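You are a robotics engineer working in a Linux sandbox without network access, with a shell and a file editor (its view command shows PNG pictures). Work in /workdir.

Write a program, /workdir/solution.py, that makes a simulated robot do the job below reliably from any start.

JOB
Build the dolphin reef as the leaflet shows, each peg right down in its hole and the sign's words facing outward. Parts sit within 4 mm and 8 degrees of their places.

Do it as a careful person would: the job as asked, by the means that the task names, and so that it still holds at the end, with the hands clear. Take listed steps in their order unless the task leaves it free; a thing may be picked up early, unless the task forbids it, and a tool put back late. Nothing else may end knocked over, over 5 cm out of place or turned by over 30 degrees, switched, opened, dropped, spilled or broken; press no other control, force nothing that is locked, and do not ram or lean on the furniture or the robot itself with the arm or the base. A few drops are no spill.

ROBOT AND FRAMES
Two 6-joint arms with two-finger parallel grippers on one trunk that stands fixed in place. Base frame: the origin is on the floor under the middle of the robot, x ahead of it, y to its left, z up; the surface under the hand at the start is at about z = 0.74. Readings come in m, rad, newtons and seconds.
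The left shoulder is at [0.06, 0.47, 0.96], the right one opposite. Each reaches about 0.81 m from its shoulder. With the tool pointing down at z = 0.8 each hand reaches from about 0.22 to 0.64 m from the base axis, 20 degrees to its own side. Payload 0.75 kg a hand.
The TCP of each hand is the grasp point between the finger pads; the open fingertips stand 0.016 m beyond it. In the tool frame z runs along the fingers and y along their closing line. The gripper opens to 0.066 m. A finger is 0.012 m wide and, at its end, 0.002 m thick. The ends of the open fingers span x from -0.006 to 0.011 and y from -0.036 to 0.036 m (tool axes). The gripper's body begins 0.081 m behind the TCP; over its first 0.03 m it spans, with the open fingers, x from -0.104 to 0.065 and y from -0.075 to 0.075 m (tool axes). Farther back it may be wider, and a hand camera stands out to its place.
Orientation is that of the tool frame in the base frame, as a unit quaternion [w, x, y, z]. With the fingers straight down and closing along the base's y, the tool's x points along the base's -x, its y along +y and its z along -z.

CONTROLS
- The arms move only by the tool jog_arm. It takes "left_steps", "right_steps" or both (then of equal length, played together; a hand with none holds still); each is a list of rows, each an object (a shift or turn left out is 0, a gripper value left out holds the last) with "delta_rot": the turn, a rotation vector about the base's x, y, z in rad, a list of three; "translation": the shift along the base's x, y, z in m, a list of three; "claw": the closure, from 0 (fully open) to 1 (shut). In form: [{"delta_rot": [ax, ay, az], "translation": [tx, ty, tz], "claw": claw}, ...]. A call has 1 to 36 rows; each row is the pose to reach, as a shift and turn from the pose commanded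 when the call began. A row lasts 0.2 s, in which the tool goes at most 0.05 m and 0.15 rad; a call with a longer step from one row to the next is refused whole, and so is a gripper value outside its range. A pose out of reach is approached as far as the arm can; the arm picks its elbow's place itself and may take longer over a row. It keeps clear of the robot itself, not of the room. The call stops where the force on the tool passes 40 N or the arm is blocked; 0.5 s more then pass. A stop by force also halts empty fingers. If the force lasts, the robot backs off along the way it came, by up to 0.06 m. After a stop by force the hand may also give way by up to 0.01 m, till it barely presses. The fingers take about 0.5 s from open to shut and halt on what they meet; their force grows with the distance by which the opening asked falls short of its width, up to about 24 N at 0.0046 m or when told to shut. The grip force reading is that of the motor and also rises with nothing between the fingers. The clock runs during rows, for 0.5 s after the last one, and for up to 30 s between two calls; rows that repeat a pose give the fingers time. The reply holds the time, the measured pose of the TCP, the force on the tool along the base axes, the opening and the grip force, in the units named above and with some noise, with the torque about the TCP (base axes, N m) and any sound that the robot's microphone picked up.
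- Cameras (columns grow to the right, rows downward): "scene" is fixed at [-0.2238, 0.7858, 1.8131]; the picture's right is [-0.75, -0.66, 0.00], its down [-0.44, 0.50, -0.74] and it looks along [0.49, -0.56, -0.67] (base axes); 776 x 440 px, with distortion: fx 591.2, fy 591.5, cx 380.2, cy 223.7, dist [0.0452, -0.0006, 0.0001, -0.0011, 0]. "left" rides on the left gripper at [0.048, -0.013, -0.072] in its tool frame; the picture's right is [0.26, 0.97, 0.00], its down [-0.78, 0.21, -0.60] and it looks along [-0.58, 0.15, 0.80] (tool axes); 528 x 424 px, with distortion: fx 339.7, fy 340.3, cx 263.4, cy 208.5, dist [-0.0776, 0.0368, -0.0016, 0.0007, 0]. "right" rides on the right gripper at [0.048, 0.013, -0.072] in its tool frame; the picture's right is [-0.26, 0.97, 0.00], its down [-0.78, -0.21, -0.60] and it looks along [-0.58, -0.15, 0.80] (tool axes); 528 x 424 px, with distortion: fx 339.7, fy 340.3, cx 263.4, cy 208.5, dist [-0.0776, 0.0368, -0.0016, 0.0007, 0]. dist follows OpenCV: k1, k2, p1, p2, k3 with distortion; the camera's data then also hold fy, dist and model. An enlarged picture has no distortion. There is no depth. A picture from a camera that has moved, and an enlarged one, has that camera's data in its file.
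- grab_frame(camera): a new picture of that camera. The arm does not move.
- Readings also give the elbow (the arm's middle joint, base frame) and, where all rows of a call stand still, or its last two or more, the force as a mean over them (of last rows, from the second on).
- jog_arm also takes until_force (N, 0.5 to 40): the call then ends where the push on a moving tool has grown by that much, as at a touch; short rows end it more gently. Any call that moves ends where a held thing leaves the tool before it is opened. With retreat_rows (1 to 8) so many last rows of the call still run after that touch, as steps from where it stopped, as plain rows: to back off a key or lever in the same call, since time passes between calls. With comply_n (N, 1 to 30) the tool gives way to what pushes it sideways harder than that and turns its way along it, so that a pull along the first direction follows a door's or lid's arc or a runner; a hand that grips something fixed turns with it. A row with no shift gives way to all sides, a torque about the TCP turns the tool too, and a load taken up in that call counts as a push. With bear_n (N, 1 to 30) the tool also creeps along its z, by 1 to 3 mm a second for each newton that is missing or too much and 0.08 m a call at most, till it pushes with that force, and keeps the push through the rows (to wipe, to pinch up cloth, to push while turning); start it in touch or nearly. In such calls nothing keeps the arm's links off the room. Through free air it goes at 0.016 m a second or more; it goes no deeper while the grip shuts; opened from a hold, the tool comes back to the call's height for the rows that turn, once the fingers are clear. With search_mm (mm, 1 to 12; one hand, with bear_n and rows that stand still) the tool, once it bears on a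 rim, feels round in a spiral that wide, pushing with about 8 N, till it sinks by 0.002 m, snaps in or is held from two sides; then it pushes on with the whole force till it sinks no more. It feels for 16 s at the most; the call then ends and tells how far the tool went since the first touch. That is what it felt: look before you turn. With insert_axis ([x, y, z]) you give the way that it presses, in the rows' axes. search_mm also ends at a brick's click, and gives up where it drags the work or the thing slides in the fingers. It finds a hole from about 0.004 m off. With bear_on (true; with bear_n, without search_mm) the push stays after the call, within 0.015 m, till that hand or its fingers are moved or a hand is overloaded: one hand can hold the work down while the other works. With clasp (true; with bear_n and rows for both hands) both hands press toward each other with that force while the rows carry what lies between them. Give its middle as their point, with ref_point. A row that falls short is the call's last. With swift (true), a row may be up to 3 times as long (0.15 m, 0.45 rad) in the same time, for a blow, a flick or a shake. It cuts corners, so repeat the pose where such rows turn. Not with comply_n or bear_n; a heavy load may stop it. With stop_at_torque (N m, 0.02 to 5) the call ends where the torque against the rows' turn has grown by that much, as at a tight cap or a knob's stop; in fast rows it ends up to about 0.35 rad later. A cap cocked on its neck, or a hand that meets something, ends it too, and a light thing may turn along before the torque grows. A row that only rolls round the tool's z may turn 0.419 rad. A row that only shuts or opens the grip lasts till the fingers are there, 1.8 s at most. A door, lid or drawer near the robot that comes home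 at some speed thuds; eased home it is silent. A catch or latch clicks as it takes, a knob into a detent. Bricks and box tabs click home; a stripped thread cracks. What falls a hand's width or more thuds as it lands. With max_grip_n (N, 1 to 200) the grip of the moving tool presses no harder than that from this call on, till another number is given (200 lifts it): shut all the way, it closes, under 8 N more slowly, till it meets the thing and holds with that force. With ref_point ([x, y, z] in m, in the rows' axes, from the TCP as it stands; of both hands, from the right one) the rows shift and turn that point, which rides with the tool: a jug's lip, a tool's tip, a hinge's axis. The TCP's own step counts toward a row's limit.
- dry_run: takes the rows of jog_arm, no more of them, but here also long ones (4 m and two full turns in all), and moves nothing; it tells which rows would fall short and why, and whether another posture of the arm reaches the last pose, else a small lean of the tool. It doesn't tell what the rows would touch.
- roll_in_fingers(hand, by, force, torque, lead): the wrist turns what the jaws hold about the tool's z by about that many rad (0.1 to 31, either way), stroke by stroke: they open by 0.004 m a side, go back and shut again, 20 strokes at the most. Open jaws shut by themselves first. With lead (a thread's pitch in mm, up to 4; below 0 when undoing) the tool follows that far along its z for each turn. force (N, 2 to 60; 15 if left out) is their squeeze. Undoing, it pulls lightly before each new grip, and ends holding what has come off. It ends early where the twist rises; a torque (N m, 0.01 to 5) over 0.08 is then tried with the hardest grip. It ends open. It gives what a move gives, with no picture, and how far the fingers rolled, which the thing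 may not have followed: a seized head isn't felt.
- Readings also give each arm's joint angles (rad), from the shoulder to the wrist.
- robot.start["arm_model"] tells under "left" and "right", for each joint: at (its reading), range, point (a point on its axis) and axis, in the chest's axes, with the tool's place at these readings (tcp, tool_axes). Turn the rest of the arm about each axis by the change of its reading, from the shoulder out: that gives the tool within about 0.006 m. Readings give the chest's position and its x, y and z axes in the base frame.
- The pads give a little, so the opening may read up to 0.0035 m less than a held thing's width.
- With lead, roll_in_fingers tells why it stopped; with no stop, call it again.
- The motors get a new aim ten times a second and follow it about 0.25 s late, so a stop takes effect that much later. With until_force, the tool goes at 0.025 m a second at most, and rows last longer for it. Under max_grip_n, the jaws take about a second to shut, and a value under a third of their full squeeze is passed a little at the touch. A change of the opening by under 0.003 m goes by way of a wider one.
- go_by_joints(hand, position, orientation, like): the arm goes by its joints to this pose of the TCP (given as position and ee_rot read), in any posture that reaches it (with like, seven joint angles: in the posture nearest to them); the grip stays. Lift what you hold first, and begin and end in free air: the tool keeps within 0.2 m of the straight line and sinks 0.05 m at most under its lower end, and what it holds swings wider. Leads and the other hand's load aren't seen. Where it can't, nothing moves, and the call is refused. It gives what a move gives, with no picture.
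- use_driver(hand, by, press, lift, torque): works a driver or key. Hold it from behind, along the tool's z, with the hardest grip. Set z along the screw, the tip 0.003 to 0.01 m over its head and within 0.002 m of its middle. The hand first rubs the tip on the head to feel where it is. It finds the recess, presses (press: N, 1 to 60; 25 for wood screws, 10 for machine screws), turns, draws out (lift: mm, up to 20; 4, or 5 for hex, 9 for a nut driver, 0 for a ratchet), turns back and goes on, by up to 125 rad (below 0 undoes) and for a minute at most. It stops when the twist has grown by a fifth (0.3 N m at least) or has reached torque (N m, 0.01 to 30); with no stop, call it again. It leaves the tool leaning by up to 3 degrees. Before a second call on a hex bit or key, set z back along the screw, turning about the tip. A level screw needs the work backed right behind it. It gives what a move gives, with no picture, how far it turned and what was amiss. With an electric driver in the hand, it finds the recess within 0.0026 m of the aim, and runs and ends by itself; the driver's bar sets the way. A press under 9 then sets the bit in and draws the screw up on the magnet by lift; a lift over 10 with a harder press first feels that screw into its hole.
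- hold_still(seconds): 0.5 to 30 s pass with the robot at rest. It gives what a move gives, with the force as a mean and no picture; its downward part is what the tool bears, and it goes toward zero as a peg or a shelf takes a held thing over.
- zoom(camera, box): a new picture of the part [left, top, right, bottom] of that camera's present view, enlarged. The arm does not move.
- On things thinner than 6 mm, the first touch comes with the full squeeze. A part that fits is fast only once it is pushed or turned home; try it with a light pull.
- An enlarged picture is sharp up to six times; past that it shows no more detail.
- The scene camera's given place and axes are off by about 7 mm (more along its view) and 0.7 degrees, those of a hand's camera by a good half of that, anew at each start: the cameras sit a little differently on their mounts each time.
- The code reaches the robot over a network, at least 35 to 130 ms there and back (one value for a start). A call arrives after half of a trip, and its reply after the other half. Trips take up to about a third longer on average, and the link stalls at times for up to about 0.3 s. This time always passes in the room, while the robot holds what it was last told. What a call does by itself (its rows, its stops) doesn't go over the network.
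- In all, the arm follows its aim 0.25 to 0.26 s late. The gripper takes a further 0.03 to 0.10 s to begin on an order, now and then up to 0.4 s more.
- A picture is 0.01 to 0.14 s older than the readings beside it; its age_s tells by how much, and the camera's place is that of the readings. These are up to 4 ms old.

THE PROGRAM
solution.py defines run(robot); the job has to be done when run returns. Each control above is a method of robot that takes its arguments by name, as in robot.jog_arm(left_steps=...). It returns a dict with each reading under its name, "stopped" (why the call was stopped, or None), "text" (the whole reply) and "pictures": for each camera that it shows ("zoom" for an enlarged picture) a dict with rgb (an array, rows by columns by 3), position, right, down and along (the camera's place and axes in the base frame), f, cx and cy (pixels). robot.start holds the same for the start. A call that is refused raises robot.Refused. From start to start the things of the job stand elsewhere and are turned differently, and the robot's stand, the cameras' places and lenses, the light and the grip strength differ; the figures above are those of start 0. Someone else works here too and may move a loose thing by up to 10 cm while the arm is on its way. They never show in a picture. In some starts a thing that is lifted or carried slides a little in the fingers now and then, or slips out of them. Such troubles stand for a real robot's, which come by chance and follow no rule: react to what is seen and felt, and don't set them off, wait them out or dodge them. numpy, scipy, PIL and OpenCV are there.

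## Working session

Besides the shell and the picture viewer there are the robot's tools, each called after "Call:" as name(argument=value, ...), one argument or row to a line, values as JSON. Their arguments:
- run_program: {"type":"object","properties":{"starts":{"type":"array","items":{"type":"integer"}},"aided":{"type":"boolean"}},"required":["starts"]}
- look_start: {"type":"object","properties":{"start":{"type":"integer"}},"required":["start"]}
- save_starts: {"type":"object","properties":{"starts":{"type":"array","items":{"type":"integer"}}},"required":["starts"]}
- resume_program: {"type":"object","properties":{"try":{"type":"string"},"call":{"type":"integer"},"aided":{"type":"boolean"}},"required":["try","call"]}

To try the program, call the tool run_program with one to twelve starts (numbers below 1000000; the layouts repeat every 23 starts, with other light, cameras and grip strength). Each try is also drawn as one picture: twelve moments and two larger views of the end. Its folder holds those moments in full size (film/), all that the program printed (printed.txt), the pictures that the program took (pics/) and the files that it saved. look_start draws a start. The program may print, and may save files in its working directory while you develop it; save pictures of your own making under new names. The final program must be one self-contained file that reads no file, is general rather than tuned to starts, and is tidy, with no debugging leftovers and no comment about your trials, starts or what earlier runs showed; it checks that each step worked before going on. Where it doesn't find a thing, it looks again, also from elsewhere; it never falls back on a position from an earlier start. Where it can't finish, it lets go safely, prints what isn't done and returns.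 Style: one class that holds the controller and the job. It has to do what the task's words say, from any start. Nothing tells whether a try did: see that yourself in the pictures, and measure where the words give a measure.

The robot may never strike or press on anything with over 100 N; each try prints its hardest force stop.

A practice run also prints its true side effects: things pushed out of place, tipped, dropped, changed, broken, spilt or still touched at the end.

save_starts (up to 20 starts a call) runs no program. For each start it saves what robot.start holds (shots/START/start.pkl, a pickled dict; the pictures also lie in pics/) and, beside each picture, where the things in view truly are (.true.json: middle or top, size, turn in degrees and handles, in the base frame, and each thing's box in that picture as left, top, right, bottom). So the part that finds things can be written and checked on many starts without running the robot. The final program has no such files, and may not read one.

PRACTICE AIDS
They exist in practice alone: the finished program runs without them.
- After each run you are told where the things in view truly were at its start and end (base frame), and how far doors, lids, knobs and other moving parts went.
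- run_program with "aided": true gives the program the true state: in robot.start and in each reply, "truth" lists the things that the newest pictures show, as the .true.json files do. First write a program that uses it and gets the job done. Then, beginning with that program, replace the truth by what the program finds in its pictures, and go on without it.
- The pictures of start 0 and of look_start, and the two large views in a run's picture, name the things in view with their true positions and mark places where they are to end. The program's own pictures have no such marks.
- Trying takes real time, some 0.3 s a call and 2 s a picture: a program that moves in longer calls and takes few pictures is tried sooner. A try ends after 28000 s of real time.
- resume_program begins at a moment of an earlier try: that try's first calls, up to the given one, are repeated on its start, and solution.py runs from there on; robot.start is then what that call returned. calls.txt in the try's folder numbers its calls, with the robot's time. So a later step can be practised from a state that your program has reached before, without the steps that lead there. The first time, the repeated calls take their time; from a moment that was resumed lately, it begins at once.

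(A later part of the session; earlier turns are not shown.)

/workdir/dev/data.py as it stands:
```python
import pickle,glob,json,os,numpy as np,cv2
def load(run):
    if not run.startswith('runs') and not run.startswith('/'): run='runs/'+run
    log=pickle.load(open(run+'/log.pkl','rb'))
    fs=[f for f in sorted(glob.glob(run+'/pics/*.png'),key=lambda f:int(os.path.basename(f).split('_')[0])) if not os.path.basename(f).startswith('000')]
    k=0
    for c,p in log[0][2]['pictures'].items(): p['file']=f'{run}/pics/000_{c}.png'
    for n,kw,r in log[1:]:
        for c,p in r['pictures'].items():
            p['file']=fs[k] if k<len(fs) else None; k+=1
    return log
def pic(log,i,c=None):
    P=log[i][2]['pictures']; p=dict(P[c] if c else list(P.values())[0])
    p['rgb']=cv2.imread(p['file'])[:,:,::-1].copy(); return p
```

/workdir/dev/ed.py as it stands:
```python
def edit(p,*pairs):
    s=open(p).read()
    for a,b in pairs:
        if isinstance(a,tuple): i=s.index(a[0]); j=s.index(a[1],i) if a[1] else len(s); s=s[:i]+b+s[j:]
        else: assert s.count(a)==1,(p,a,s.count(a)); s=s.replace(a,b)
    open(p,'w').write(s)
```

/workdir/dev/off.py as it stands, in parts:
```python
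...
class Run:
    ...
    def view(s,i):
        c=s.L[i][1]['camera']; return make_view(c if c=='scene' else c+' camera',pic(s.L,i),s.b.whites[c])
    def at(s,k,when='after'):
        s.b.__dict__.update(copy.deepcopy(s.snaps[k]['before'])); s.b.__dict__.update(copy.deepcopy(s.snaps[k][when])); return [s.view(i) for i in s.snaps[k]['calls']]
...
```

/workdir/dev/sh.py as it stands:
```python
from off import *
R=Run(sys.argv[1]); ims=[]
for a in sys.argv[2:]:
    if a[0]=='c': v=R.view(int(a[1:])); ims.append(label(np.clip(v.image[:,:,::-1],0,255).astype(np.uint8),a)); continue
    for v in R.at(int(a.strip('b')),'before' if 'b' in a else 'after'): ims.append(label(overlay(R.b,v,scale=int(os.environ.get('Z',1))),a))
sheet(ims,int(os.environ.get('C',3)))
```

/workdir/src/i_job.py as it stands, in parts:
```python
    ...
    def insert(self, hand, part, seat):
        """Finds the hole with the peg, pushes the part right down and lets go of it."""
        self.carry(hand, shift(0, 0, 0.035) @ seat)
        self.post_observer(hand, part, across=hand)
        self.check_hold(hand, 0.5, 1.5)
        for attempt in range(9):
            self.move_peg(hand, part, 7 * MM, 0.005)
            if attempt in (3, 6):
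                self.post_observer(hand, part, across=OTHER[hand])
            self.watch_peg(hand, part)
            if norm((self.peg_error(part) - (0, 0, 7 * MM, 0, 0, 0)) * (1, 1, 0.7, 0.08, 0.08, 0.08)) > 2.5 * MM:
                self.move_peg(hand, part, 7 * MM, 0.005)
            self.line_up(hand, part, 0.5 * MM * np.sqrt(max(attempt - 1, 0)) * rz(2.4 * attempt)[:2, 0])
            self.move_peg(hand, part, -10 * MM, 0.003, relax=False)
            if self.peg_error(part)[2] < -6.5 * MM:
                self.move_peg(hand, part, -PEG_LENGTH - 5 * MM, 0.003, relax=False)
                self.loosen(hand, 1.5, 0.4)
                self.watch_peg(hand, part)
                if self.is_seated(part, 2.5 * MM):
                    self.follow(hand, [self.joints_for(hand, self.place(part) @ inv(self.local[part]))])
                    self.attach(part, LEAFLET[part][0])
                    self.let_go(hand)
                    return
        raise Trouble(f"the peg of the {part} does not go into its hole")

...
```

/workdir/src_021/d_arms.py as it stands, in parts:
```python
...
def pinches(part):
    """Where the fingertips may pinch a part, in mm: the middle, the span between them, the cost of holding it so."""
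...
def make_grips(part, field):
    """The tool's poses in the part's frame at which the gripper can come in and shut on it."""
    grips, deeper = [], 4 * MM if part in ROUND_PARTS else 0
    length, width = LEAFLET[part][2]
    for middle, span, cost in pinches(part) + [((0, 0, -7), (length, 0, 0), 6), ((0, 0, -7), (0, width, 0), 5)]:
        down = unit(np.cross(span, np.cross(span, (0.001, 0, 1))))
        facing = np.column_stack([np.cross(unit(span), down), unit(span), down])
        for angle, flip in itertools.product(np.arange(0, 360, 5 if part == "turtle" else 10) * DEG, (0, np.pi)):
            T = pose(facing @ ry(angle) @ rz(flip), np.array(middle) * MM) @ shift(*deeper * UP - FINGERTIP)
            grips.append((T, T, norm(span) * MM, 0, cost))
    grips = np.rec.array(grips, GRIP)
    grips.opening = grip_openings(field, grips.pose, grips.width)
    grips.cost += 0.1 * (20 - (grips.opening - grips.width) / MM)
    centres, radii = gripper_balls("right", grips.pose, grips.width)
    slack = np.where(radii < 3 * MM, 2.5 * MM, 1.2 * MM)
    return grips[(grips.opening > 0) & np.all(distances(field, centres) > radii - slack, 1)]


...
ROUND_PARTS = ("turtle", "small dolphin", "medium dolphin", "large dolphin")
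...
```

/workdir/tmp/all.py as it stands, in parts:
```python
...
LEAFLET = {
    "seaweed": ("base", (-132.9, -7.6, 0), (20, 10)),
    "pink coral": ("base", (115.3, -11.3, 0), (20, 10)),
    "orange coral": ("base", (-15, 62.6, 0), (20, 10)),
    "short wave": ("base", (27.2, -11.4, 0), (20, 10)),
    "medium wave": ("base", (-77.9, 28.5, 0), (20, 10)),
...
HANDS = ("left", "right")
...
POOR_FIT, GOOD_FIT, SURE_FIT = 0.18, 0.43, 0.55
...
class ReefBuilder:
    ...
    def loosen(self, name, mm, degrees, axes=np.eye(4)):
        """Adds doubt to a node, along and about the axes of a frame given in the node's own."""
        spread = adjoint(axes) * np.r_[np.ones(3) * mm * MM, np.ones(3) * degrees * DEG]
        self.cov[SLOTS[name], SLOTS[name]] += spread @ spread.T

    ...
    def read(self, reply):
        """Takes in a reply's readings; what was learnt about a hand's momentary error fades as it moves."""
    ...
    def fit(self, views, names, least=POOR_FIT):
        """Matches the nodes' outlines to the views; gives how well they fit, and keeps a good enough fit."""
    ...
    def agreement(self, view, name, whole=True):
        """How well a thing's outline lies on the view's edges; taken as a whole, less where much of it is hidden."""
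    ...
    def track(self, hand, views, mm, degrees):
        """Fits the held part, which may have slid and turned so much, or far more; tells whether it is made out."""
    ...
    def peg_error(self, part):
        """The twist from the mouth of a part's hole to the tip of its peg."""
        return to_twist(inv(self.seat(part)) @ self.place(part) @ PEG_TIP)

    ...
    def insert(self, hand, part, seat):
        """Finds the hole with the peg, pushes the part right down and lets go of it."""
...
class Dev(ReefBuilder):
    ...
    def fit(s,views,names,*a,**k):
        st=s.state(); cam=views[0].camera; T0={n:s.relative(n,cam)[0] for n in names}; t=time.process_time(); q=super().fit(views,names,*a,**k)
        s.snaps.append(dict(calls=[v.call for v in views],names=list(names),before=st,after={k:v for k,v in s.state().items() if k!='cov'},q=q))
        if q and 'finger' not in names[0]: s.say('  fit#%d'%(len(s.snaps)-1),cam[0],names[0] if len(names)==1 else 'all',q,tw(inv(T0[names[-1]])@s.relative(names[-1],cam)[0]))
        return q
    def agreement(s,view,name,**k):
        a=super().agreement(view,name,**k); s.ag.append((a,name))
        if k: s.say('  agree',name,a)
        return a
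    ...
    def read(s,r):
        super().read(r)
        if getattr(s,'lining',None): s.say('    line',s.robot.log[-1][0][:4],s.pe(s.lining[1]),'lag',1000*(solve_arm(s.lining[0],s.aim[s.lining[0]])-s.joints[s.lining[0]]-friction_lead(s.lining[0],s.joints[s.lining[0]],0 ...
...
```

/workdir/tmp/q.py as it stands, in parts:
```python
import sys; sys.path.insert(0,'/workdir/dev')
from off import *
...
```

View /workdir/tmp/m.png

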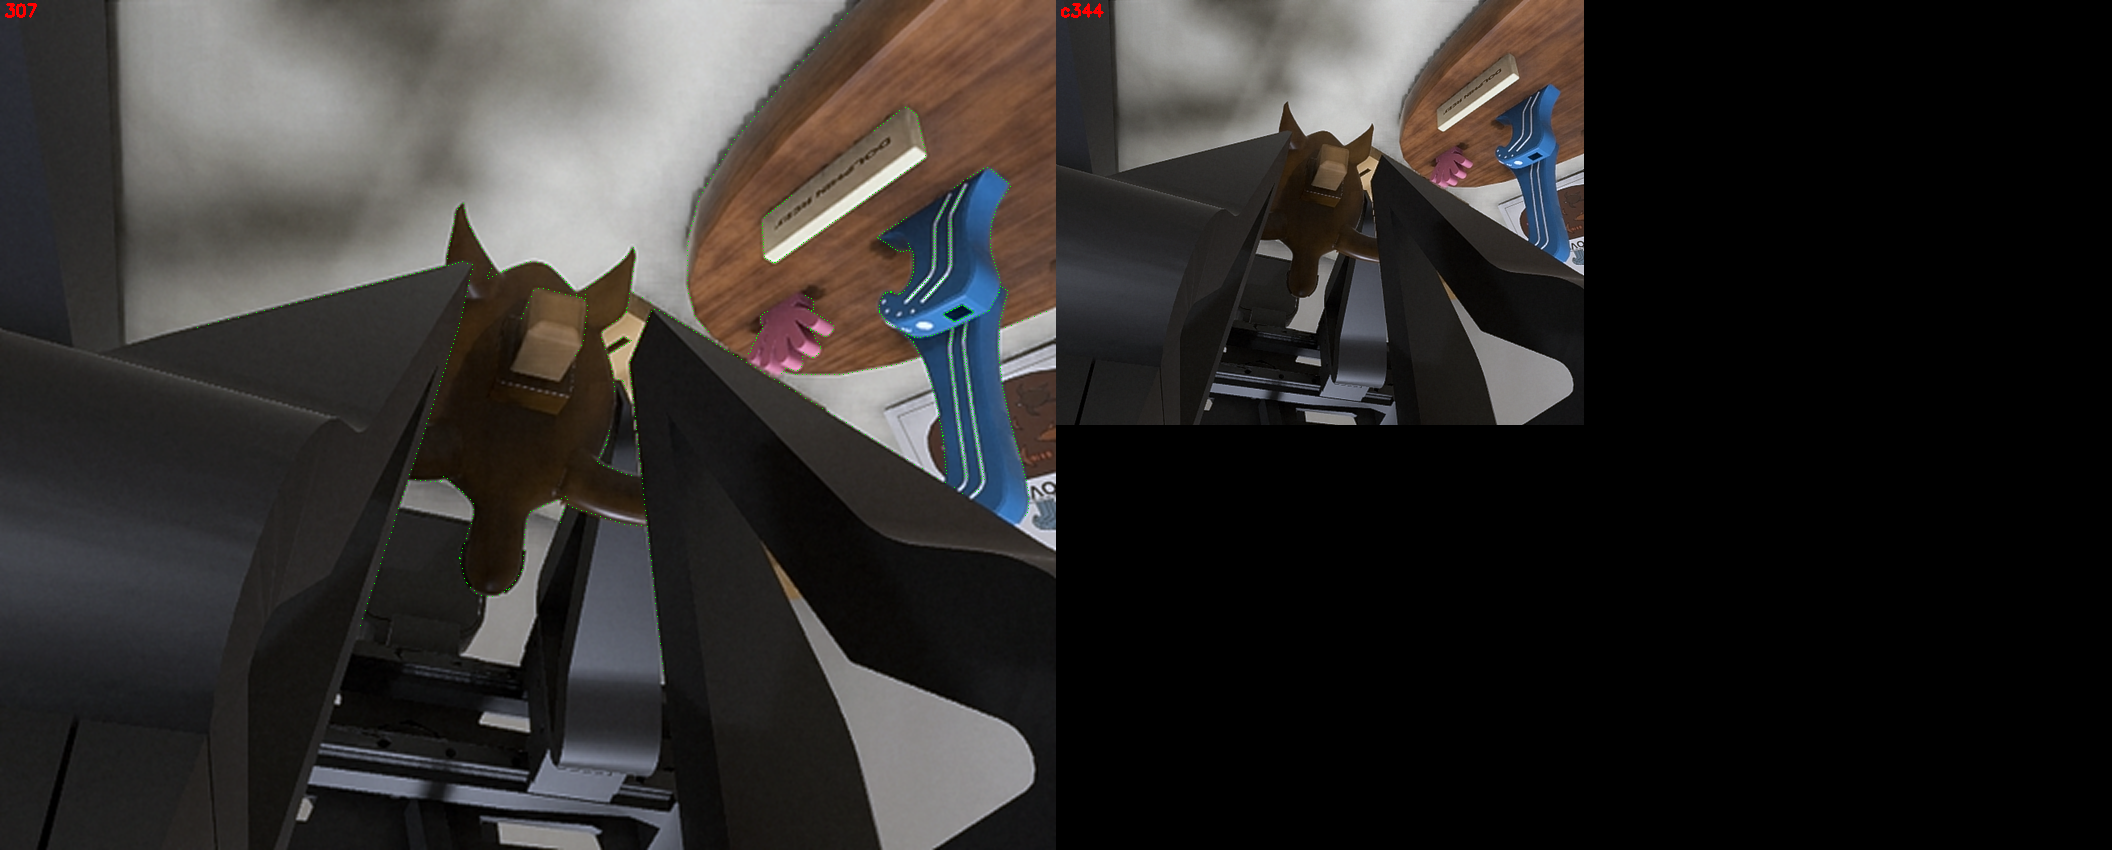

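```bash
cd /workdir && cat > tmp/e.py <<'E'
import sys; sys.path.insert(0,'/workdir/dev')
from ed import edit
edit('/workdir/src/d_arms.py',('''    length, width = LEAFLET[part][2]
    for middle, span, cost in pinches(part) + [((0, 0, -7), (length, 0, 0), 6), ((0, 0, -7), (0, width, 0), 5)]:''',
'''    (length, width), peg = LEAFLET[part][2], (0, 0, -9 if part in ROUND_PARTS else -7)
    for middle, span, cost in pinches(part) + [(peg, (length, 0, 0), 6), (peg, (0, width, 0), 5)]:'''))
E
./py tmp/e.py; grep -h "closed" runs/02[123]*/dev.txt runs/01[678]*/dev.txt | awk '{d=$4+1-$6; if (d>1.5||d<-1.5) print $4,$6}' | sort | uniq -c; awk -F'[][ ]' '$2>=372 && $2<=425' runs/023_start191/dev.txt | grep -E "watch_peg|move_peg|grasp|FAIL" | cut -c1-150; echo; awk -F'[][ ]' '$2>=475 && $2<=510' runs/023_start192/dev.txt | grep -E "watch_peg|move_peg|grasp|FAIL" | cut -c1-150; echo;  awk -F'[][ ]' '$2>=100 && $2<=122' runs/023_start192/dev.txt | cut -c1-150
```

```text
      2 10.70 8.00
      4 10.80 8.00
      3 10.90 8.00
      1 18.30 17.00
      1 21.60 21.00
      2 25.60 25.00
      2 26.00 25.00
      2 26.10 25.00
      3 26.20 25.00
      1 26.40 25.00
      1 26.50 25.00
      2 26.60 25.00
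      1 26.70 25.00
      1 26.80 25.00
      2 27.20 25.00
      1 27.30 25.00
      1 27.50 25.00
      1 27.60 25.00
      1 27.70 33.00
      1 28.60 25.00
      1 29.50 33.00
      1 29.90 33.00
      3 37.70 18.00
      1 40.80 21.00
      1 41.00 21.00
      1 42.40 45.00
      3 45.00 25.00
      1 45.60 45.00
      1 46.80 26.40
      1 49.90 30.17
      1 50.60 30.17
[387 684s]    move_peg 7.00 [-1.2  1.1 10.2  0.3  0.  -0.2] [-17.4, -14.5, -1.1]
[389 684s]    watch_peg [-1.8  1.1 10.6  0.  -0.2  0.1] hold [-1.4  0.1 -0.1 -0.1  0.3  0. ]
[390 687s]    move_peg 7.00 [-0.1  1.2  6.  -0.1 -0.2  0. ] [-10.6, -10.0, -1.3]
[394 692s]    move_peg -10.00 [-4.7  1.3 -0.3  0.2  1.2 -0.2] [18.8, 16.9, 3.5]
[395 693s]    move_peg 7.00 [-0.  -1.1  4.5 -0.4  0.1  0.2] [19.4, 16.3, -3.4]
[397 693s]    watch_peg [ 2.8 -1.1  3.3 -0.5 -4.5  0.6] hold [-1.5  0.1 -0.4  0.2 -3.9  0.3]
[398 696s]    move_peg 7.00 [-0.4 -0.1  4.2 -0.2 -0.1 -0.1] [5.4, 5.0, -3.2]
[403 701s]    move_peg -10.00 [-2.3  2.1 -1.   0.4  0.7 -0.2] [0.1, 0.1, 8.3]
[404 703s]    move_peg 7.00 [ 0.3 -1.1  2.8 -0.4 -0.3 -0.2] [-8.9, -9.0, -2.6]
[406 703s]    watch_peg [ 1.6 -1.2  3.9 -0.6 -3.   0.1] hold [-2.   0.   0.   0.5 -6.8  0.3]
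[407 705s]    move_peg 7.00 [-0.1 -0.4  3.6 -0.2  0.1 -0.1] [16.1, 12.9, -3.1]
[409 708s]    move_peg -10.00 [-1.1  0.6 -1.1  0.3  0.7  0. ] [-20.7, -16.8, 8.3]
[410 709s]    move_peg 7.00 [ 0.4 -0.2  7.2 -0.1  0.1 -0.1] [-8.6, -6.8, 0.4]
[417 724s]    watch_peg [-1.   0.8  9.8  0.2 -0.3 -0.3] hold [-2.   0.  -0.1  0.4 -7.6  0.1]
[419 728s]    move_peg -10.00 [-3.   0.7 -1.6  0.   0.4 -0.1] [-19.3, -16.5, 7.7]
[420 730s]    move_peg 7.00 [ 0.3  1.3  5.6 -0.1 -0.1  0. ] [11.0, 8.9, -3.1]
[422 730s] FAILED next_part Trouble('the turtle cannot be pushed home as it is held') ['f', 'next_part', 'install', 'install', 'insert', 'watch_peg', 

[478 869s]  grasp right medium dolphin at [20.9  1.1 22.5] z [-0.8  0.3 -0.6] y [ 0.  -0.9 -0.5] open 41.00
[498 912s]    move_peg 7.00 [ 0.1 -2.4  5.4 -0.2 -0.1  0.3] [-2.0, -1.2, -0.9]
[500 912s]    watch_peg [ 0.7 -2.1  5.1  0.1 -0.   0.4] hold [ 0.3  0.4 -2.1  2.   0.1  0.8]
[501 915s]    move_peg 7.00 [-0.1  1.8  7.6  0.2  0.1 -0.1] [-2.9, -1.5, -1.2]
[503 917s]    move_peg -10.00 [ 0.3  1.  -6.1  0.1  0.4 -0.1] [-4.2, -2.3, 5.4]
[504 919s]    move_peg 7.00 [-0.  -0.1  4.4 -0.2 -0.2 -0. ] [-2.2, -1.1, -1.7]
[506 919s] FAILED next_part Trouble('the medium dolphin cannot be pushed home as it is held') ['f', 'next_part', 'install', 'install', 'insert', 'watc

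[100 198s]   fit#94 l all 0.72 [-0.2 -0.  -0.3 -0.   0.   0. ]
[101 198s]   fit#96 r all 0.47 [ 0.2 -0.7 -0.6  0.   0.  -0.1]
[101 198s]   agree base 0.70
[101 198s]   agree base 0.43
[101 198s]   fit#97 l pink coral 0.46 [ 0.4 -0.4 -0.5 -0.1 -0.2 -0.1]
[101 198s]   fit#98 l pink coral 0.46 [ 0.4 -0.4 -0.5 -0.1 -0.2 -0.2]
[101 198s]    watch_peg [ -0.3   0.7 -13.   -0.2   0.1  -0.1] hold [-0.4 -0.1  0.9  0.  -0.7 -0.2]
[105 204s]   fit#99 l all 0.73 [-0.   0.1 -0.   0.   0.   0. ]
[106 204s]   fit#101 r all 0.49 [-0.   0.4 -0.1  0.1 -0.   0.1]
[106 204s]   fit#102 l pink coral 0.51 [ 0.  -0.2 -0.4  0.5 -0.2  0.1]
[106 204s]  SEATED [ -0.3   0.4 -13.    0.2   0.    0. ]
[106 204s] INSTALL orange coral
[106 204s]  plan_pick 12.25 left 1.0s
[106 204s]  grasp left orange coral at [-4.   0.  33.9] z [ 0.4 -0.2 -0.9] y [-0.9 -0.  -0.4] open 66.00
[108 213s]   travel left [ 1.  6. 13.  4. 13. -1.] gap 30 0.1s
[109 213s]   fit#104 l all 0.76 [-0.4 -1.9  0.5  0.   0.  -0.1]
[109 213s]   fit#105 l orange coral 0.73 [ 0.1  0.1  0.   0.1  0.2 -0. ]
[109 213s]   agree orange coral 0.76
[113 218s]   fit#107 l all 0.82 [-0.   0.3  0.3 -0.1 -0.   0. ]
[113 218s]   fit#108 l orange coral 0.65 [ 0.1  0.  -0.   0.1  0.1 -0. ]
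[113 218s]   agree orange coral 0.66
[114 220s]   closed 48.30 of 50.70 [-1.8  0.  -2.6  0.  -0.3 -0. ]
[116 222s] FAILED next_part Trouble('the left arm was stopped: stopped in row 10 (left hand): the held thing left the tool; the commanded pose is now 
[116 222s] RECOVER orange coral
[118 225s]  forget orange coral by recover
[120 228s]   travel left [ 2.  2. 16.  2. 13.  1.] gap 30 0.0s
[122 230s]   fit#110 l all 0.67 [ 0.2  0.3  0.6 -0.  -0.   0. ]
```

```bash
cd /workdir && cat > tmp/q.py <<'E'
import glob,re,numpy as np,collections
H=collections.Counter(); 
for f in sorted(glob.glob('runs/02[123]*/dev.txt')+glob.glob('runs/01[678]*/dev.txt')):
    L=open(f).read().split('\n'); part=''
    for i,l in enumerate(L):
        if 'INSTALL' in l: part=l.split('INSTALL')[1]
        if 'move_peg -10' in l:
            e=np.array(re.findall(r'\[([^\]]*)\]',l)[1].split(),float)
            nxt=next((m for m in L[i+1:] if 'move_peg 7' in m or 'SEATED' in m or 'FAILED' in m),'')
            ok='SEATED' in nxt; H[(int(np.floor(e[2])),ok)]+=1
            if e[2]<-4.5 and not ok:
                w=next((m for m in L[i+1:] if 'watch_peg' in m),''); w0=next((m for m in L[i::-1] if 'watch_peg' in m),'')
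                print(f[5:17],part,e,'|',w0.split('hold')[-1],'->',w.split('hold')[-1][:40])
for k in sorted(H): print(k,H[k],end='; ')
E
./py tmp/q.py
```

```text
016_start140  short wave [-0.7  0.9 -5.7  0.1  0.3  0.1] |  [-1.8 -0.  -1.2  0.5 -2.5 -1.5] ->  [-1.8 -0.1 -1.2  0.5 -2.4 -1.3]
016_start146  medium wave [-1.   0.9 -6.1 -0.1 -0.   0.2] |  [-0.4 -0.3 -2.  -1.2 -0.3  0.8] ->  [-0.6 -0.3 -1.9 -1.3  0.1  1. ]
017_start150  orange coral [ 0.8 -2.6 -5.1 -0.3 -0.4 -0.1] |  [-0.4  0.1 -0.1 -0.3  0.1  0.3] ->  [-0.3  0.1 -0.1 -0.5 -0.   0.3]
017_start154  seaweed [-0.8 -1.  -4.7 -0.   0.2  0.1] |  [-1.  -0.1 -0.6 -0.4 -0.1  0.5] ->  [-1.  -0.1 -0.6 -0.  -0.8  0.5]
017_start154  orange coral [-0.8  2.  -5.3  0.4  0.5  0. ] |  [-0.9 -0.1  0.7  0.3 -3.3  0.1] ->  [-0.9 -0.1  0.8  0.1 -3.4 -0.2]
018_start157  sign [-0.1  0.1 -6.   0.  -0.1 -0.1] |  [-1.2 -0.2  0.8  0.3 -0.  -0.2] ->  [-1.2 -0.2  0.9  0.3 -0.  -0.2]
018_start160  short wave [ 0.   3.  -4.7  0.6  0.1 -0.3] |  [ 0.5  0.   0.9 -0.6  0.2 -0.5] ->  [ 0.8 -0.1  0.8 -0.9 -0.1  0.1]
021_start161  large dolphin [ 0.5  0.9 -6.   0.1 -0.2  0.1] |  [-0.2  0.2 -0.5  0.3 -0.2 -0.5] ->  [-0.1  0.1 -0.4  0.2 -0.1 -0.5]
021_start166  medium dolphin [ -0.2  -0.4 -12.    0.1  -0.1   0.2] |  [ 0.2 -0.1 -1.9  0.6 -0.1  0.8] ->  [ 0.3 -0.1 -2.1  0.4 -0.2  0.7]
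021_start166  medium dolphin [  0.3   0.8 -12.5   0.   -0.   -0.2] |  [ 0.1 -0.1 -1.9  0.4 -0.2  0.7] ->  [ 0.2 -0.1 -2.1  0.6 -0.8  0.8]
021_start172  medium dolphin [ -0.4  -0.5 -11.2  -0.3  -0.2   0.3] |  [-5.4  1.3  1.  -2.7  0.2 -8.5] ->  [-6.   1.7  1.2 -4.2 -0.7 -9.6]
021_start176  tall wave [-1.8 -0.4 -8.3  0.2  0.   0.1] |  [ 5.8  0.3 -1.  -0.1 -3.4 -1.5] ->  [ 4.6  0.2 -1.2  0.1 -4.9 -1.8]
021_start179  short wave [-0.8  0.8 -6.2  0.1  0.3  0. ] |  [-0.6 -0.1  0.8  0.  -0.8 -1.1] ->  [-0.6 -0.1  0.8  0.1 -0.8 -1. ]
021_start179  short wave [-0.   0.3 -8.7 -0.1  0.1 -0.1] |  [-0.6 -0.1  0.8  0.1 -0.8 -1. ] ->  [-0.5 -0.   0.7  0.1 -0.7 -0.8]
023_start186  tall wave [-1.1  1.9 -6.4  0.3  0.1  0.1] |  [ 0.3 -0.3  1.  -0.2 -0.3 -0. ] ->  [ 0.3 -0.3  0.7 -0.2 -1.3  0.2]
023_start192  seaweed [-0.9 -1.1 -5.1  0.3  0.1  0.1] |  [ 0.3 -0.   0.8  0.2 -0.1  0.1] ->  [ 0.2 -0.   0.9 -0.5 -1.5  1. ]
023_start192  medium dolphin [ 0.3  1.  -6.1  0.1  0.4 -0.1] |  [ 0.3  0.4 -2.1  2.   0.1  0.8] -> [506 919s] FAILED next_part Trouble('the
023_start192  medium dolphin [-0.2  1.3 -6.1  0.7 -0.1  0.3] |  [ 0.1 -0.5 -0.8  1.7  0.2 -0.3] ->  [ 0.1 -0.5 -0.8  1.9  0.1 -0.3]
(-14, True) 3; (-13, False) 1; (-13, True) 34; (-12, False) 2; (-12, True) 52; (-11, True) 109; (-10, True) 164; (-9, False) 2; (-9, True) 70; (-8, True) 28; (-7, False) 5; (-7, True) 3; (-6, False) 6; (-5, False) 2; (-4, False) 1; (-3, False) 6; (-2, False) 40; (-1, False) 45; (0, False) 8; (3, False) 2; 
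```

```bash
cd /workdir && sed -i 's/if self.peg_error(part)\[2\] < -6.5 \* MM:/if self.peg_error(part)[2] < -4.5 * MM:/' src/i_job.py; cat dev/pecks.sh; bash dev/pecks.sh 021_start166 "medium dolphin" | cut -c1-130 | head -30; echo; bash dev/pecks.sh 021_start176 "tall" | cut -c1-130 | grep -v "line\|move_peg 7" | head -40
```

```text
#!/bin/bash
# run part
awk -v P="$2" '/INSTALL/{p=index($0,"INSTALL " P)} p' runs/$1/dev.txt | awk '/ grasp /{print} /watch_peg/{w=$0; sub(/.*watch_peg /,"",w)} /fit#/{if($5!="all")q=$(NF-6)" "$(NF-7)} /line /{l=$0; sub(/.*line [a-z_]* /,"",l); sub(/ lag.*/,"",l); n++} /move_peg -10/{m=$0; sub(/.*-10.00 /,"",m); h=w; sub(/.*hold/,"",h); print "hold",h,"n",n,"touch",l,"end",m; n=0} /SEATED/{print "final",w}' | sed 's/  */ /g'
[407 754s] grasp right medium dolphin at [21.9 1.6 21.7] z [-0.5 0.4 -0.8] y [-0. 0.9 0.5] open 41.00
hold [ 0.2 -0.1 -1.9 0.6 -0.1 0.8] n 2 touch [ 0.9 0.7 -0.6 0.1 -0.3 -0.3] end [ -0.2 -0.4 -12. 0.1 -0.1 0.2] [0.3, 0.4, 5.1]
hold [ 0.1 -0.1 -1.9 0.4 -0.2 0.7] n 2 touch [ 0.7 -1.1 -1.2 -0.1 -0.1 -0.1] end [ 0.3 0.8 -12.5 0. -0. -0.2] [8.5, 6.3, 6.4]
hold [ 0.2 -0.1 -1.9 0.6 -0.7 0.8] n 2 touch [ 0.9 -0.7 -0.3 -0.1 -0.4 -0.2] end [ 0.1 0.4 -11.8 -0.1 -0.1 -0.2] [2.3, 2.8, 4.5]
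final [ -1. 2.2 -12.5 -0.1 0.4 -0.4] hold [ 0.2 -0.1 -2. 0.3 -0.7 0.7]

[263 478s] grasp left tall wave at [-1. 0. 13.] z [-0.9 0. 0.5] y [0. 1. 0.] open 38.00
[276 508s] grasp right tall wave at [-1. 0. 53.8] z [-0.9 0. -0.5] y [ 0. -1. -0.] open 38.00
hold [ 1.6 -0.1 -0.8 -0.2 -0.1 -0.1] n 5 touch [ 0.3 0.9 -0.1 0.1 -0.3 -0.3] end [-2. 1.9 -0.5 0. 0.6 -0.3] [-7.9, -4.0, 7.8]
hold [ 1.6 -0.1 -0.6 0.2 -0.9 -0.7] n 2 touch [ 0.4 1.4 -0.2 0.3 -0.4 -0.5] end [-1.5 1.6 -0.2 0. 0.6 -0.2] [-11.9, -4.0, 8.0]
hold [ 1.6 -0.1 -0.5 0.1 -1.1 -0.8] n 5 touch [-1.1 0.1 -0. 0.3 0. -0.3] end [-1.6 1.4 -0.4 0.1 0.8 -0.1] [-26.7, -8.4, 8.1]
hold [ 4.7 0.2 -0.9 -0. -2.4 -1.3] n 16 touch [-0.2 1.5 3.1 0.4 0.1 -0.1] end [-2.7 4.7 3.2 0.8 0.9 -0.3] [-17.1, -5.8, 9.5]
hold [ 5.8 0.3 -1. -0.1 -3.4 -1.5] n 4 touch [-1.8 -1.1 -0.5 0.4 -0.3 -0.1] end [-1.8 -0.4 -8.3 0.2 0. 0.1] [-26.5, -6.3, 6.2]
hold [ 5.5 0.3 -0.9 -0.2 -4.2 -1.5] n 16 touch [ 1. 0.9 3.3 0.5 -0.2 -0.3] end [-3. 2. 3.2 0.5 1.1 -0.2] [-24.4, -7.3, 10.9]
hold [ 3. 0.1 0. 0.1 -5.8 -1.3] n 4 touch [-0.7 1.3 1.2 0.5 -0.2 -0.2] end [-1.5 0.9 0.3 -0. 0.9 -0.2] [-20.3, -6.5, 9.7]
hold [ 3.1 0.2 -0.4 -0.1 -5.8 -1.1] n 6 touch [ 0.1 -0.9 -0. -0.1 -0.1 -0.3] end [-0.2 -0.2 -7.1 0.2 0.3 -0.2] [-24.4, -7.3, 5.9]
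final [ -0.6 1.1 -12.4 -0.2 0.1 -0.3] hold [ 3.6 0.3 -1.2 -0.4 -6.4 -1.5]
```

```bash
cd /workdir && awk -F'[][ ]' '$2>=425 && $2<=462' runs/021_start166/dev.txt | grep -E "watch_peg|medium|SEATED" | cut -c1-130; echo;  awk -F'[][ ]' '$2>=295 && $2<=380' runs/021_start176/dev.txt | grep -E "watch_peg|tall" | cut -c1-130 | head -30
```

```text
[425 793s]   agree medium wave 0.68
[425 793s]   agree medium wave 0.48
[425 793s]   fit#388 l medium dolphin 0.53 [-0.3 -0.   0.4  0.3 -0.1 -0.1]
[425 793s]   fit#389 l medium dolphin 0.53 [-0.3 -0.   0.4  0.3 -0.1 -0.1]
[425 793s]    watch_peg [-0.   0.3  6.1  0.2 -0.1 -0.1] hold [ 0.2 -0.1 -1.9  0.6 -0.1  0.8]
[431 800s]   agree medium wave 0.21
[431 800s]   agree medium wave 0.28
[431 800s]   fit#393 l medium dolphin 0.56 [-0.2  0.1  0.1 -0.3  0.1  0.1]
[431 800s]    watch_peg [ -0.6   3.3 -12.7   0.1   0.9  -0.3] hold [ 0.3 -0.1 -2.1  0.4 -0.2  0.7]
[434 803s]   agree medium wave 0.66
[434 803s]   agree medium wave 0.47
[434 803s]   fit#397 l medium dolphin 0.54 [-0.2 -0.   0.5  0.1  0.1  0.1]
[434 803s]   fit#398 l medium dolphin 0.54 [-0.1 -0.   0.5  0.1  0.1  0. ]
[434 803s]    watch_peg [ 1.   0.4  5.4  0.1  0.1 -0.2] hold [ 0.1 -0.1 -1.9  0.4 -0.2  0.7]
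[440 810s]   agree medium wave 0.19
[440 810s]   agree medium wave 0.29
[440 810s]   fit#402 l medium dolphin 0.56 [-0.3  0.2  0.  -0.   0.5  0.2]
[440 810s]    watch_peg [ -1.5   3.4 -12.2   0.7   1.   -0.2] hold [ 0.2 -0.1 -2.1  0.6 -0.8  0.8]
[443 813s]   agree medium wave 0.69
[443 813s]   agree medium wave 0.47
[443 813s]   fit#406 l medium dolphin 0.50 [ 0.  -0.   0.2  0.2  0.  -0.1]
[443 813s]   fit#407 l medium dolphin 0.49 [ 0.  -0.   0.2  0.2  0.  -0.1]
[443 813s]    watch_peg [-0.6  0.5  8.3  0.3  0.1 -0.1] hold [ 0.2 -0.1 -1.9  0.6 -0.7  0.8]
[449 820s]   agree medium wave 0.33
[449 820s]   agree medium wave 0.28
[449 820s]   fit#411 l medium dolphin 0.57 [ 0.1 -0.1  0.  -0.4  0.   0.1]
[449 820s]    watch_peg [ -1.    2.2 -12.5  -0.1   0.4  -0.4] hold [ 0.2 -0.1 -2.   0.3 -0.7  0.7]
[454 826s]   fit#415 l medium dolphin 0.56 [-0.  -3.  -0.8  0.1 -1.1 -0.3]
[454 826s]  SEATED [  0.2   0.5 -13.2   0.1  -0.6  -1. ]

[296 541s]   fit#262 l tall wave 0.65 [-1.   0.2  2.1  0.1  1.5 -0.2]
[296 541s]    watch_peg [-1.7  2.2  8.7  0.6  1.5 -0.1] hold [ 1.6 -0.1 -0.8 -0.2 -0.1 -0.1]
[306 556s]   fit#266 l tall wave 0.63 [ 0.8 -0.7  0.2 -0.7 -0.8 -0.2]
[306 556s]    watch_peg [ 1.  -0.8  4.9 -0.9 -0.7  0.2] hold [ 1.6 -0.1 -0.6  0.2 -0.9 -0.7]
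[313 564s]   fit#270 l tall wave 0.63 [ 0.2 -0.8 -0.  -0.7 -0.3 -0.3]
[313 564s]    watch_peg [ 0.7 -1.1  4.1 -0.3 -0.5 -0.1] hold [ 1.6 -0.1 -0.5  0.1 -1.1 -0.8]
[325 578s]   fit#276 l tall wave 0.60 [-1.3 -1.1  2.5 -0.9 -1.2 -0.8]
[325 578s]    watch_peg [-0.3 -1.2  7.2 -0.3 -1.4 -0.6] hold [ 4.7  0.2 -0.9 -0.  -2.4 -1.3]
[346 600s]   fit#280 l tall wave 0.61 [ 0.2 -0.8  0.8 -1.1 -1.1 -0.8]
[346 600s]    watch_peg [ 0.9  0.1  6.4  0.  -1.1 -0.3] hold [ 5.8  0.3 -1.  -0.1 -3.4 -1.5]
[354 608s]   fit#284 l tall wave 0.62 [ 1.1 -1.9 -1.2 -1.5 -1.3 -0.9]
[354 608s]    watch_peg [ -1.3  -0.1 -10.1  -0.3  -0.7  -0.1] hold [ 4.6  0.2 -1.2  0.1 -4.9 -1.8]
[357 612s]   fit#288 l tall wave 0.66 [-0.9 -0.8  0.8 -1.2  0.7 -0.9]
[357 612s]    watch_peg [-0.7 -0.3  5.3  0.3  0.4 -0. ] hold [ 5.5  0.3 -0.9 -0.2 -4.2 -1.5]
[380 639s]   fit#294 l tall wave 0.62 [ 4.2 -0.7 -2.2 -1.3 -1.3 -0.5]
[380 639s]    watch_peg [ 4.5 -0.7  1.  -0.1 -1.3  0.2] hold [ 3.   0.1  0.   0.1 -5.8 -1.3]
```

```bash
cd /workdir && cat > tmp/q.py <<'E'
import sys; sys.path.insert(0,'/workdir/dev')
from off import *
for d in sorted(sum((glob.glob('/workdir/runs/'+a) for a in sys.argv[1:]),[])):
    R=Run(os.path.basename(d)); b=R.b; S=R.snaps; last=None
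    for k,s in enumerate(S):
        if len(s['calls'])==2 and s['names'][0].endswith('dolphin') and len(s['names'])==1 and s['calls']!=last:
            last=s['calls']; p=s['names'][0]; on=LEAFLET[p][0]; out=[]
            for loose in (0,0.6):
                R.at(k-3,'before'); V=[R.view(c) for c in s['calls']]; h=b.parent[p]
                if S[k-3]['calls']!=s['calls'][:1]: break
                b.loosen(on,0,loose)
                b.fit(V[:1],S[k-3]['names'],0.3); b.loosen(V[1].camera.split()[0],.15,.07); b.fit(V[1:],S[k-2]['names'],0.35); b.fit(V[1:],S[k-1]['names'],0.3)
                if loose and max(b.agreement(v,on,False) for v in V)<GOOD_FIT: b.loosen(on,0,1); b.fit(V,[on])
                a=[b.agreement(v,on,False) for v in V]
                if h in HANDS: b.track(h,V,1,2)
                else: b.fit(V,[p])
                out.append('%s %.2f %.2f'%(b.peg_error(p)[:3]*1000,*a))
            print(os.path.basename(d),k,p[:6],*out,sep=' | ',flush=True)
E
(./py tmp/q.py '021*166' '023*185' > tmp/o1.txt &); ./py tmp/q.py '023*19[12]' > tmp/o2.txt; sleep 5; cat tmp/o1.txt tmp/o2.txt
```

```text
021_start166 | 359 | small  | [1.  0.2 6.6] 0.73 0.62 | [1.  0.1 6.7] 0.73 0.65
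021_start166 | 364 | small  | [ -0.6   0.9 -13.2] 0.72 0.55 | [ -0.4   0.6 -13. ] 0.73 0.55
021_start166 | 369 | small  | [ -0.5   0.3 -13.1] 0.72 0.56 | [ -0.5   0.3 -13.2] 0.72 0.63
021_start166 | 388 | medium | [-0.   0.3  6.1] 0.68 0.48 | [0.2 0.4 6.1] 0.68 0.50
021_start166 | 393 | medium | [ -0.6   3.3 -12.7] 0.21 0.28 | [  0.1   0.3 -12.7] 0.76 0.43
021_start166 | 397 | medium | [1.  0.4 5.5] 0.66 0.47 | [1.3 0.4 5.4] 0.67 0.51
021_start166 | 402 | medium | [ -1.6   3.4 -12.2] 0.19 0.29 | [ -0.1   0.3 -12.4] 0.76 0.44
021_start166 | 406 | medium | [-0.6  0.5  8.3] 0.69 0.47 | [-0.3  0.5  8.3] 0.69 0.49
021_start166 | 411 | medium | [ -1.    2.3 -12.5] 0.33 0.28 | [ -0.    0.3 -12.6] 0.71 0.42
021_start166 | 415 | medium | [  0.2   0.5 -13.1] 0.54 0.29 | [  0.3   0.8 -13.1] 0.53 0.30
021_start166 | 435 | large  | [ 1.5 -0.5  3.1] 0.73 0.59 | [ 1.5 -0.6  3.2] 0.73 0.59
021_start166 | 440 | large  | [ -0.2   0.6 -13.2] 0.70 0.34 | [  0.1   0.4 -13. ] 0.74 0.36
021_start166 | 445 | large  | [ -0.2   0.1 -13.1] 0.74 0.32 | [ -0.2   0.3 -13.3] 0.74 0.37
023_start185 | 354 | small  | [-0.9  0.4  7.6] 0.67 0.75 | [-1.1  0.4  7.6] 0.69 0.76
023_start185 | 359 | small  | [ -0.5   0.5 -13.3] 0.72 0.57 | [ -0.5   0.4 -13.3] 0.73 0.57
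023_start185 | 364 | small  | [ -0.5   0.7 -13.2] 0.72 0.50 | [ -0.5   0.7 -13.2] 0.73 0.53
023_start185 | 388 | medium | [ 1.1 -0.1  6.4] 0.69 0.62 | [ 1.1 -0.2  6.4] 0.69 0.61
023_start185 | 392 | medium | [ -0.6  -0.2 -13. ] 0.68 0.31 | [ -0.2  -0.5 -12.8] 0.68 0.35
023_start185 | 396 | medium | [ -0.2   0.1 -13.2] 0.69 0.26 | [ -0.2   0.3 -13.3] 0.70 0.22
023_start185 | 420 | large  | [ 0.7 -0.6  5.7] 0.71 0.53 | [ 0.7 -0.8  5.8] 0.70 0.53
023_start185 | 424 | large  | [ -1.6   1.4 -12.8] 0.31 0.22 | [ -0.5   0.1 -12.7] 0.73 0.33
023_start185 | 428 | large  | [ -0.1   0.4 -13.2] 0.61 0.38 | [  0.2   0.8 -13.5] 0.63 0.38
023_start191 | 446 | small  | [ 0.7 -0.9  1.5] 0.70 0.49 | [ 0.6 -0.9  1.5] 0.69 0.52
023_start191 | 451 | small  | [-0.8 -0.4  7.6] 0.69 0.67 | [-0.8 -0.5  7.5] 0.69 0.68
023_start191 | 456 | small  | [ -0.6   0.9 -13.1] 0.66 0.40 | [ -0.6   0.5 -13. ] 0.72 0.45
023_start191 | 461 | small  | [ -0.4  -0.2 -13.1] 0.72 0.55 | [ -0.4  -0.1 -13.1] 0.72 0.58
023_start191 | 483 | medium | [1.3 0.2 2.6] 0.73 0.50 | [1.4 0.2 2.6] 0.73 0.46
023_start191 | 487 | medium | [ -0.5   0.1 -13.1] 0.68 0.21 | [ -0.2  -0.  -13. ] 0.74 0.35
023_start191 | 491 | medium | [ -0.1  -0.1 -13.2] 0.68 0.39 | [  0.    0.1 -13.2] 0.71 0.41
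023_start191 | 514 | large  | [ 0.9 -0.5  5.8] 0.75 0.61 | [ 0.9 -0.5  5.8] 0.73 0.59
023_start191 | 518 | large  | [ -0.2   1.8 -12.3] 0.52 0.35 | [ -0.4   0.2 -12.9] 0.78 0.44
023_start191 | 522 | large  | [ -0.1  -0.  -13.1] 0.67 0.40 | [  0.1   0.6 -13.3] 0.67 0.49
023_start192 | 405 | small  | [ 1.1 -0.8  6.9] 0.57 0.46 | [ 1.1 -0.7  6.9] 0.59 0.46
023_start192 | 410 | small  | [-3.8  4.4  5.1] 0.57 0.45 | [-3.8  4.7  5.1] 0.62 0.46
023_start192 | 415 | small  | [ -0.7   1.  -12.6] 0.43 0.30 | [ -0.7   0.1 -12.5] 0.62 0.37
023_start192 | 420 | small  | [ -0.2  -0.1 -13. ] 0.53 0.35 | [ -0.2   0.  -13. ] 0.54 0.33
023_start192 | 444 | medium | [ 0.7 -2.1  5.1] 0.68 0.40 | [ 0.7 -2.   5.1] 0.68 0.41
023_start192 | 448 | medium | [-12.2  -5.1  13.7] 0.69 0.52 | [-12.3  -5.2  13.7] 0.70 0.55
023_start192 | 475 | medium | [ 1.2 -0.8  6.1] 0.65 0.60 | [ 1.  -0.8  6. ] 0.66 0.60
023_start192 | 479 | medium | [ 0.  -0.3  8.7] 0.66 0.49 | [-0.1 -0.4  8.7] 0.65 0.47
023_start192 | 483 | medium | [  0.1   0.6 -13.2] 0.65 0.43 | [  0.    0.5 -13.1] 0.64 0.49
023_start192 | 487 | medium | [  0.3   0.6 -13.2] 0.63 0.25 | [  0.3   0.7 -13.2] 0.66 0.30
023_start192 | 511 | large  | [-0.1 -2.4  3.9] 0.62 0.39 | [-0.1 -2.4  4. ] 0.61 0.39
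023_start192 | 515 | large  | [ -0.5   0.5 -13. ] 0.59 0.28 | [ -0.4  -0.1 -12.9] 0.63 0.30
023_start192 | 519 | large  | [ -0.4  -0.5 -13.1] 0.59 0.28 | [ -0.3  -0.1 -13.2] 0.58 0.28
```

```bash
cd /workdir && grep -E "fit#(41[01]|44[89]|45[0-9]) " runs/023_start192/dev.txt; Z=1 C=4 ./py dev/sh.py 023_start192 410b 444 448b 448
```

```text
[466 854s]   fit#410 l small dolphin 0.47 [-3.3  1.   0.7  3.7  7.4  2.6]
[466 854s]   fit#411 l small dolphin 0.52 [-2.7  2.5  0.9  8.5  6.9  2.6]
[506 919s]   fit#448 l medium dolphin 0.14 [0. 0. 0. 0. 0. 0.]
[506 919s]   fit#449 l medium dolphin 0.63 [-7.6 -4.8  8.2  0.8 20.4 11.6]
[510 924s]   fit#451 r all 0.62 [ 0.2  0.2  0.2  0.1 -0.1 -0. ]
[510 924s]   fit#452 r medium dolphin 0.53 [-0.6  0.4 -0.1  0.4  0.  -0. ]
[510 924s]   fit#453 r medium dolphin 0.56 [-0.7  0.4 -0.1  0.3  0.   0. ]
[513 936s]   fit#455 r all 0.50 [-0.   0.3  0.   0.   0.   0. ]
[513 936s]   fit#456 r medium dolphin 0.52 [0.1 0.3 0.  0.4 0.1 0.2]
[513 936s]   fit#457 r medium dolphin 0.53 [-0.   0.3 -0.   0.3  0.2  0.3]
```

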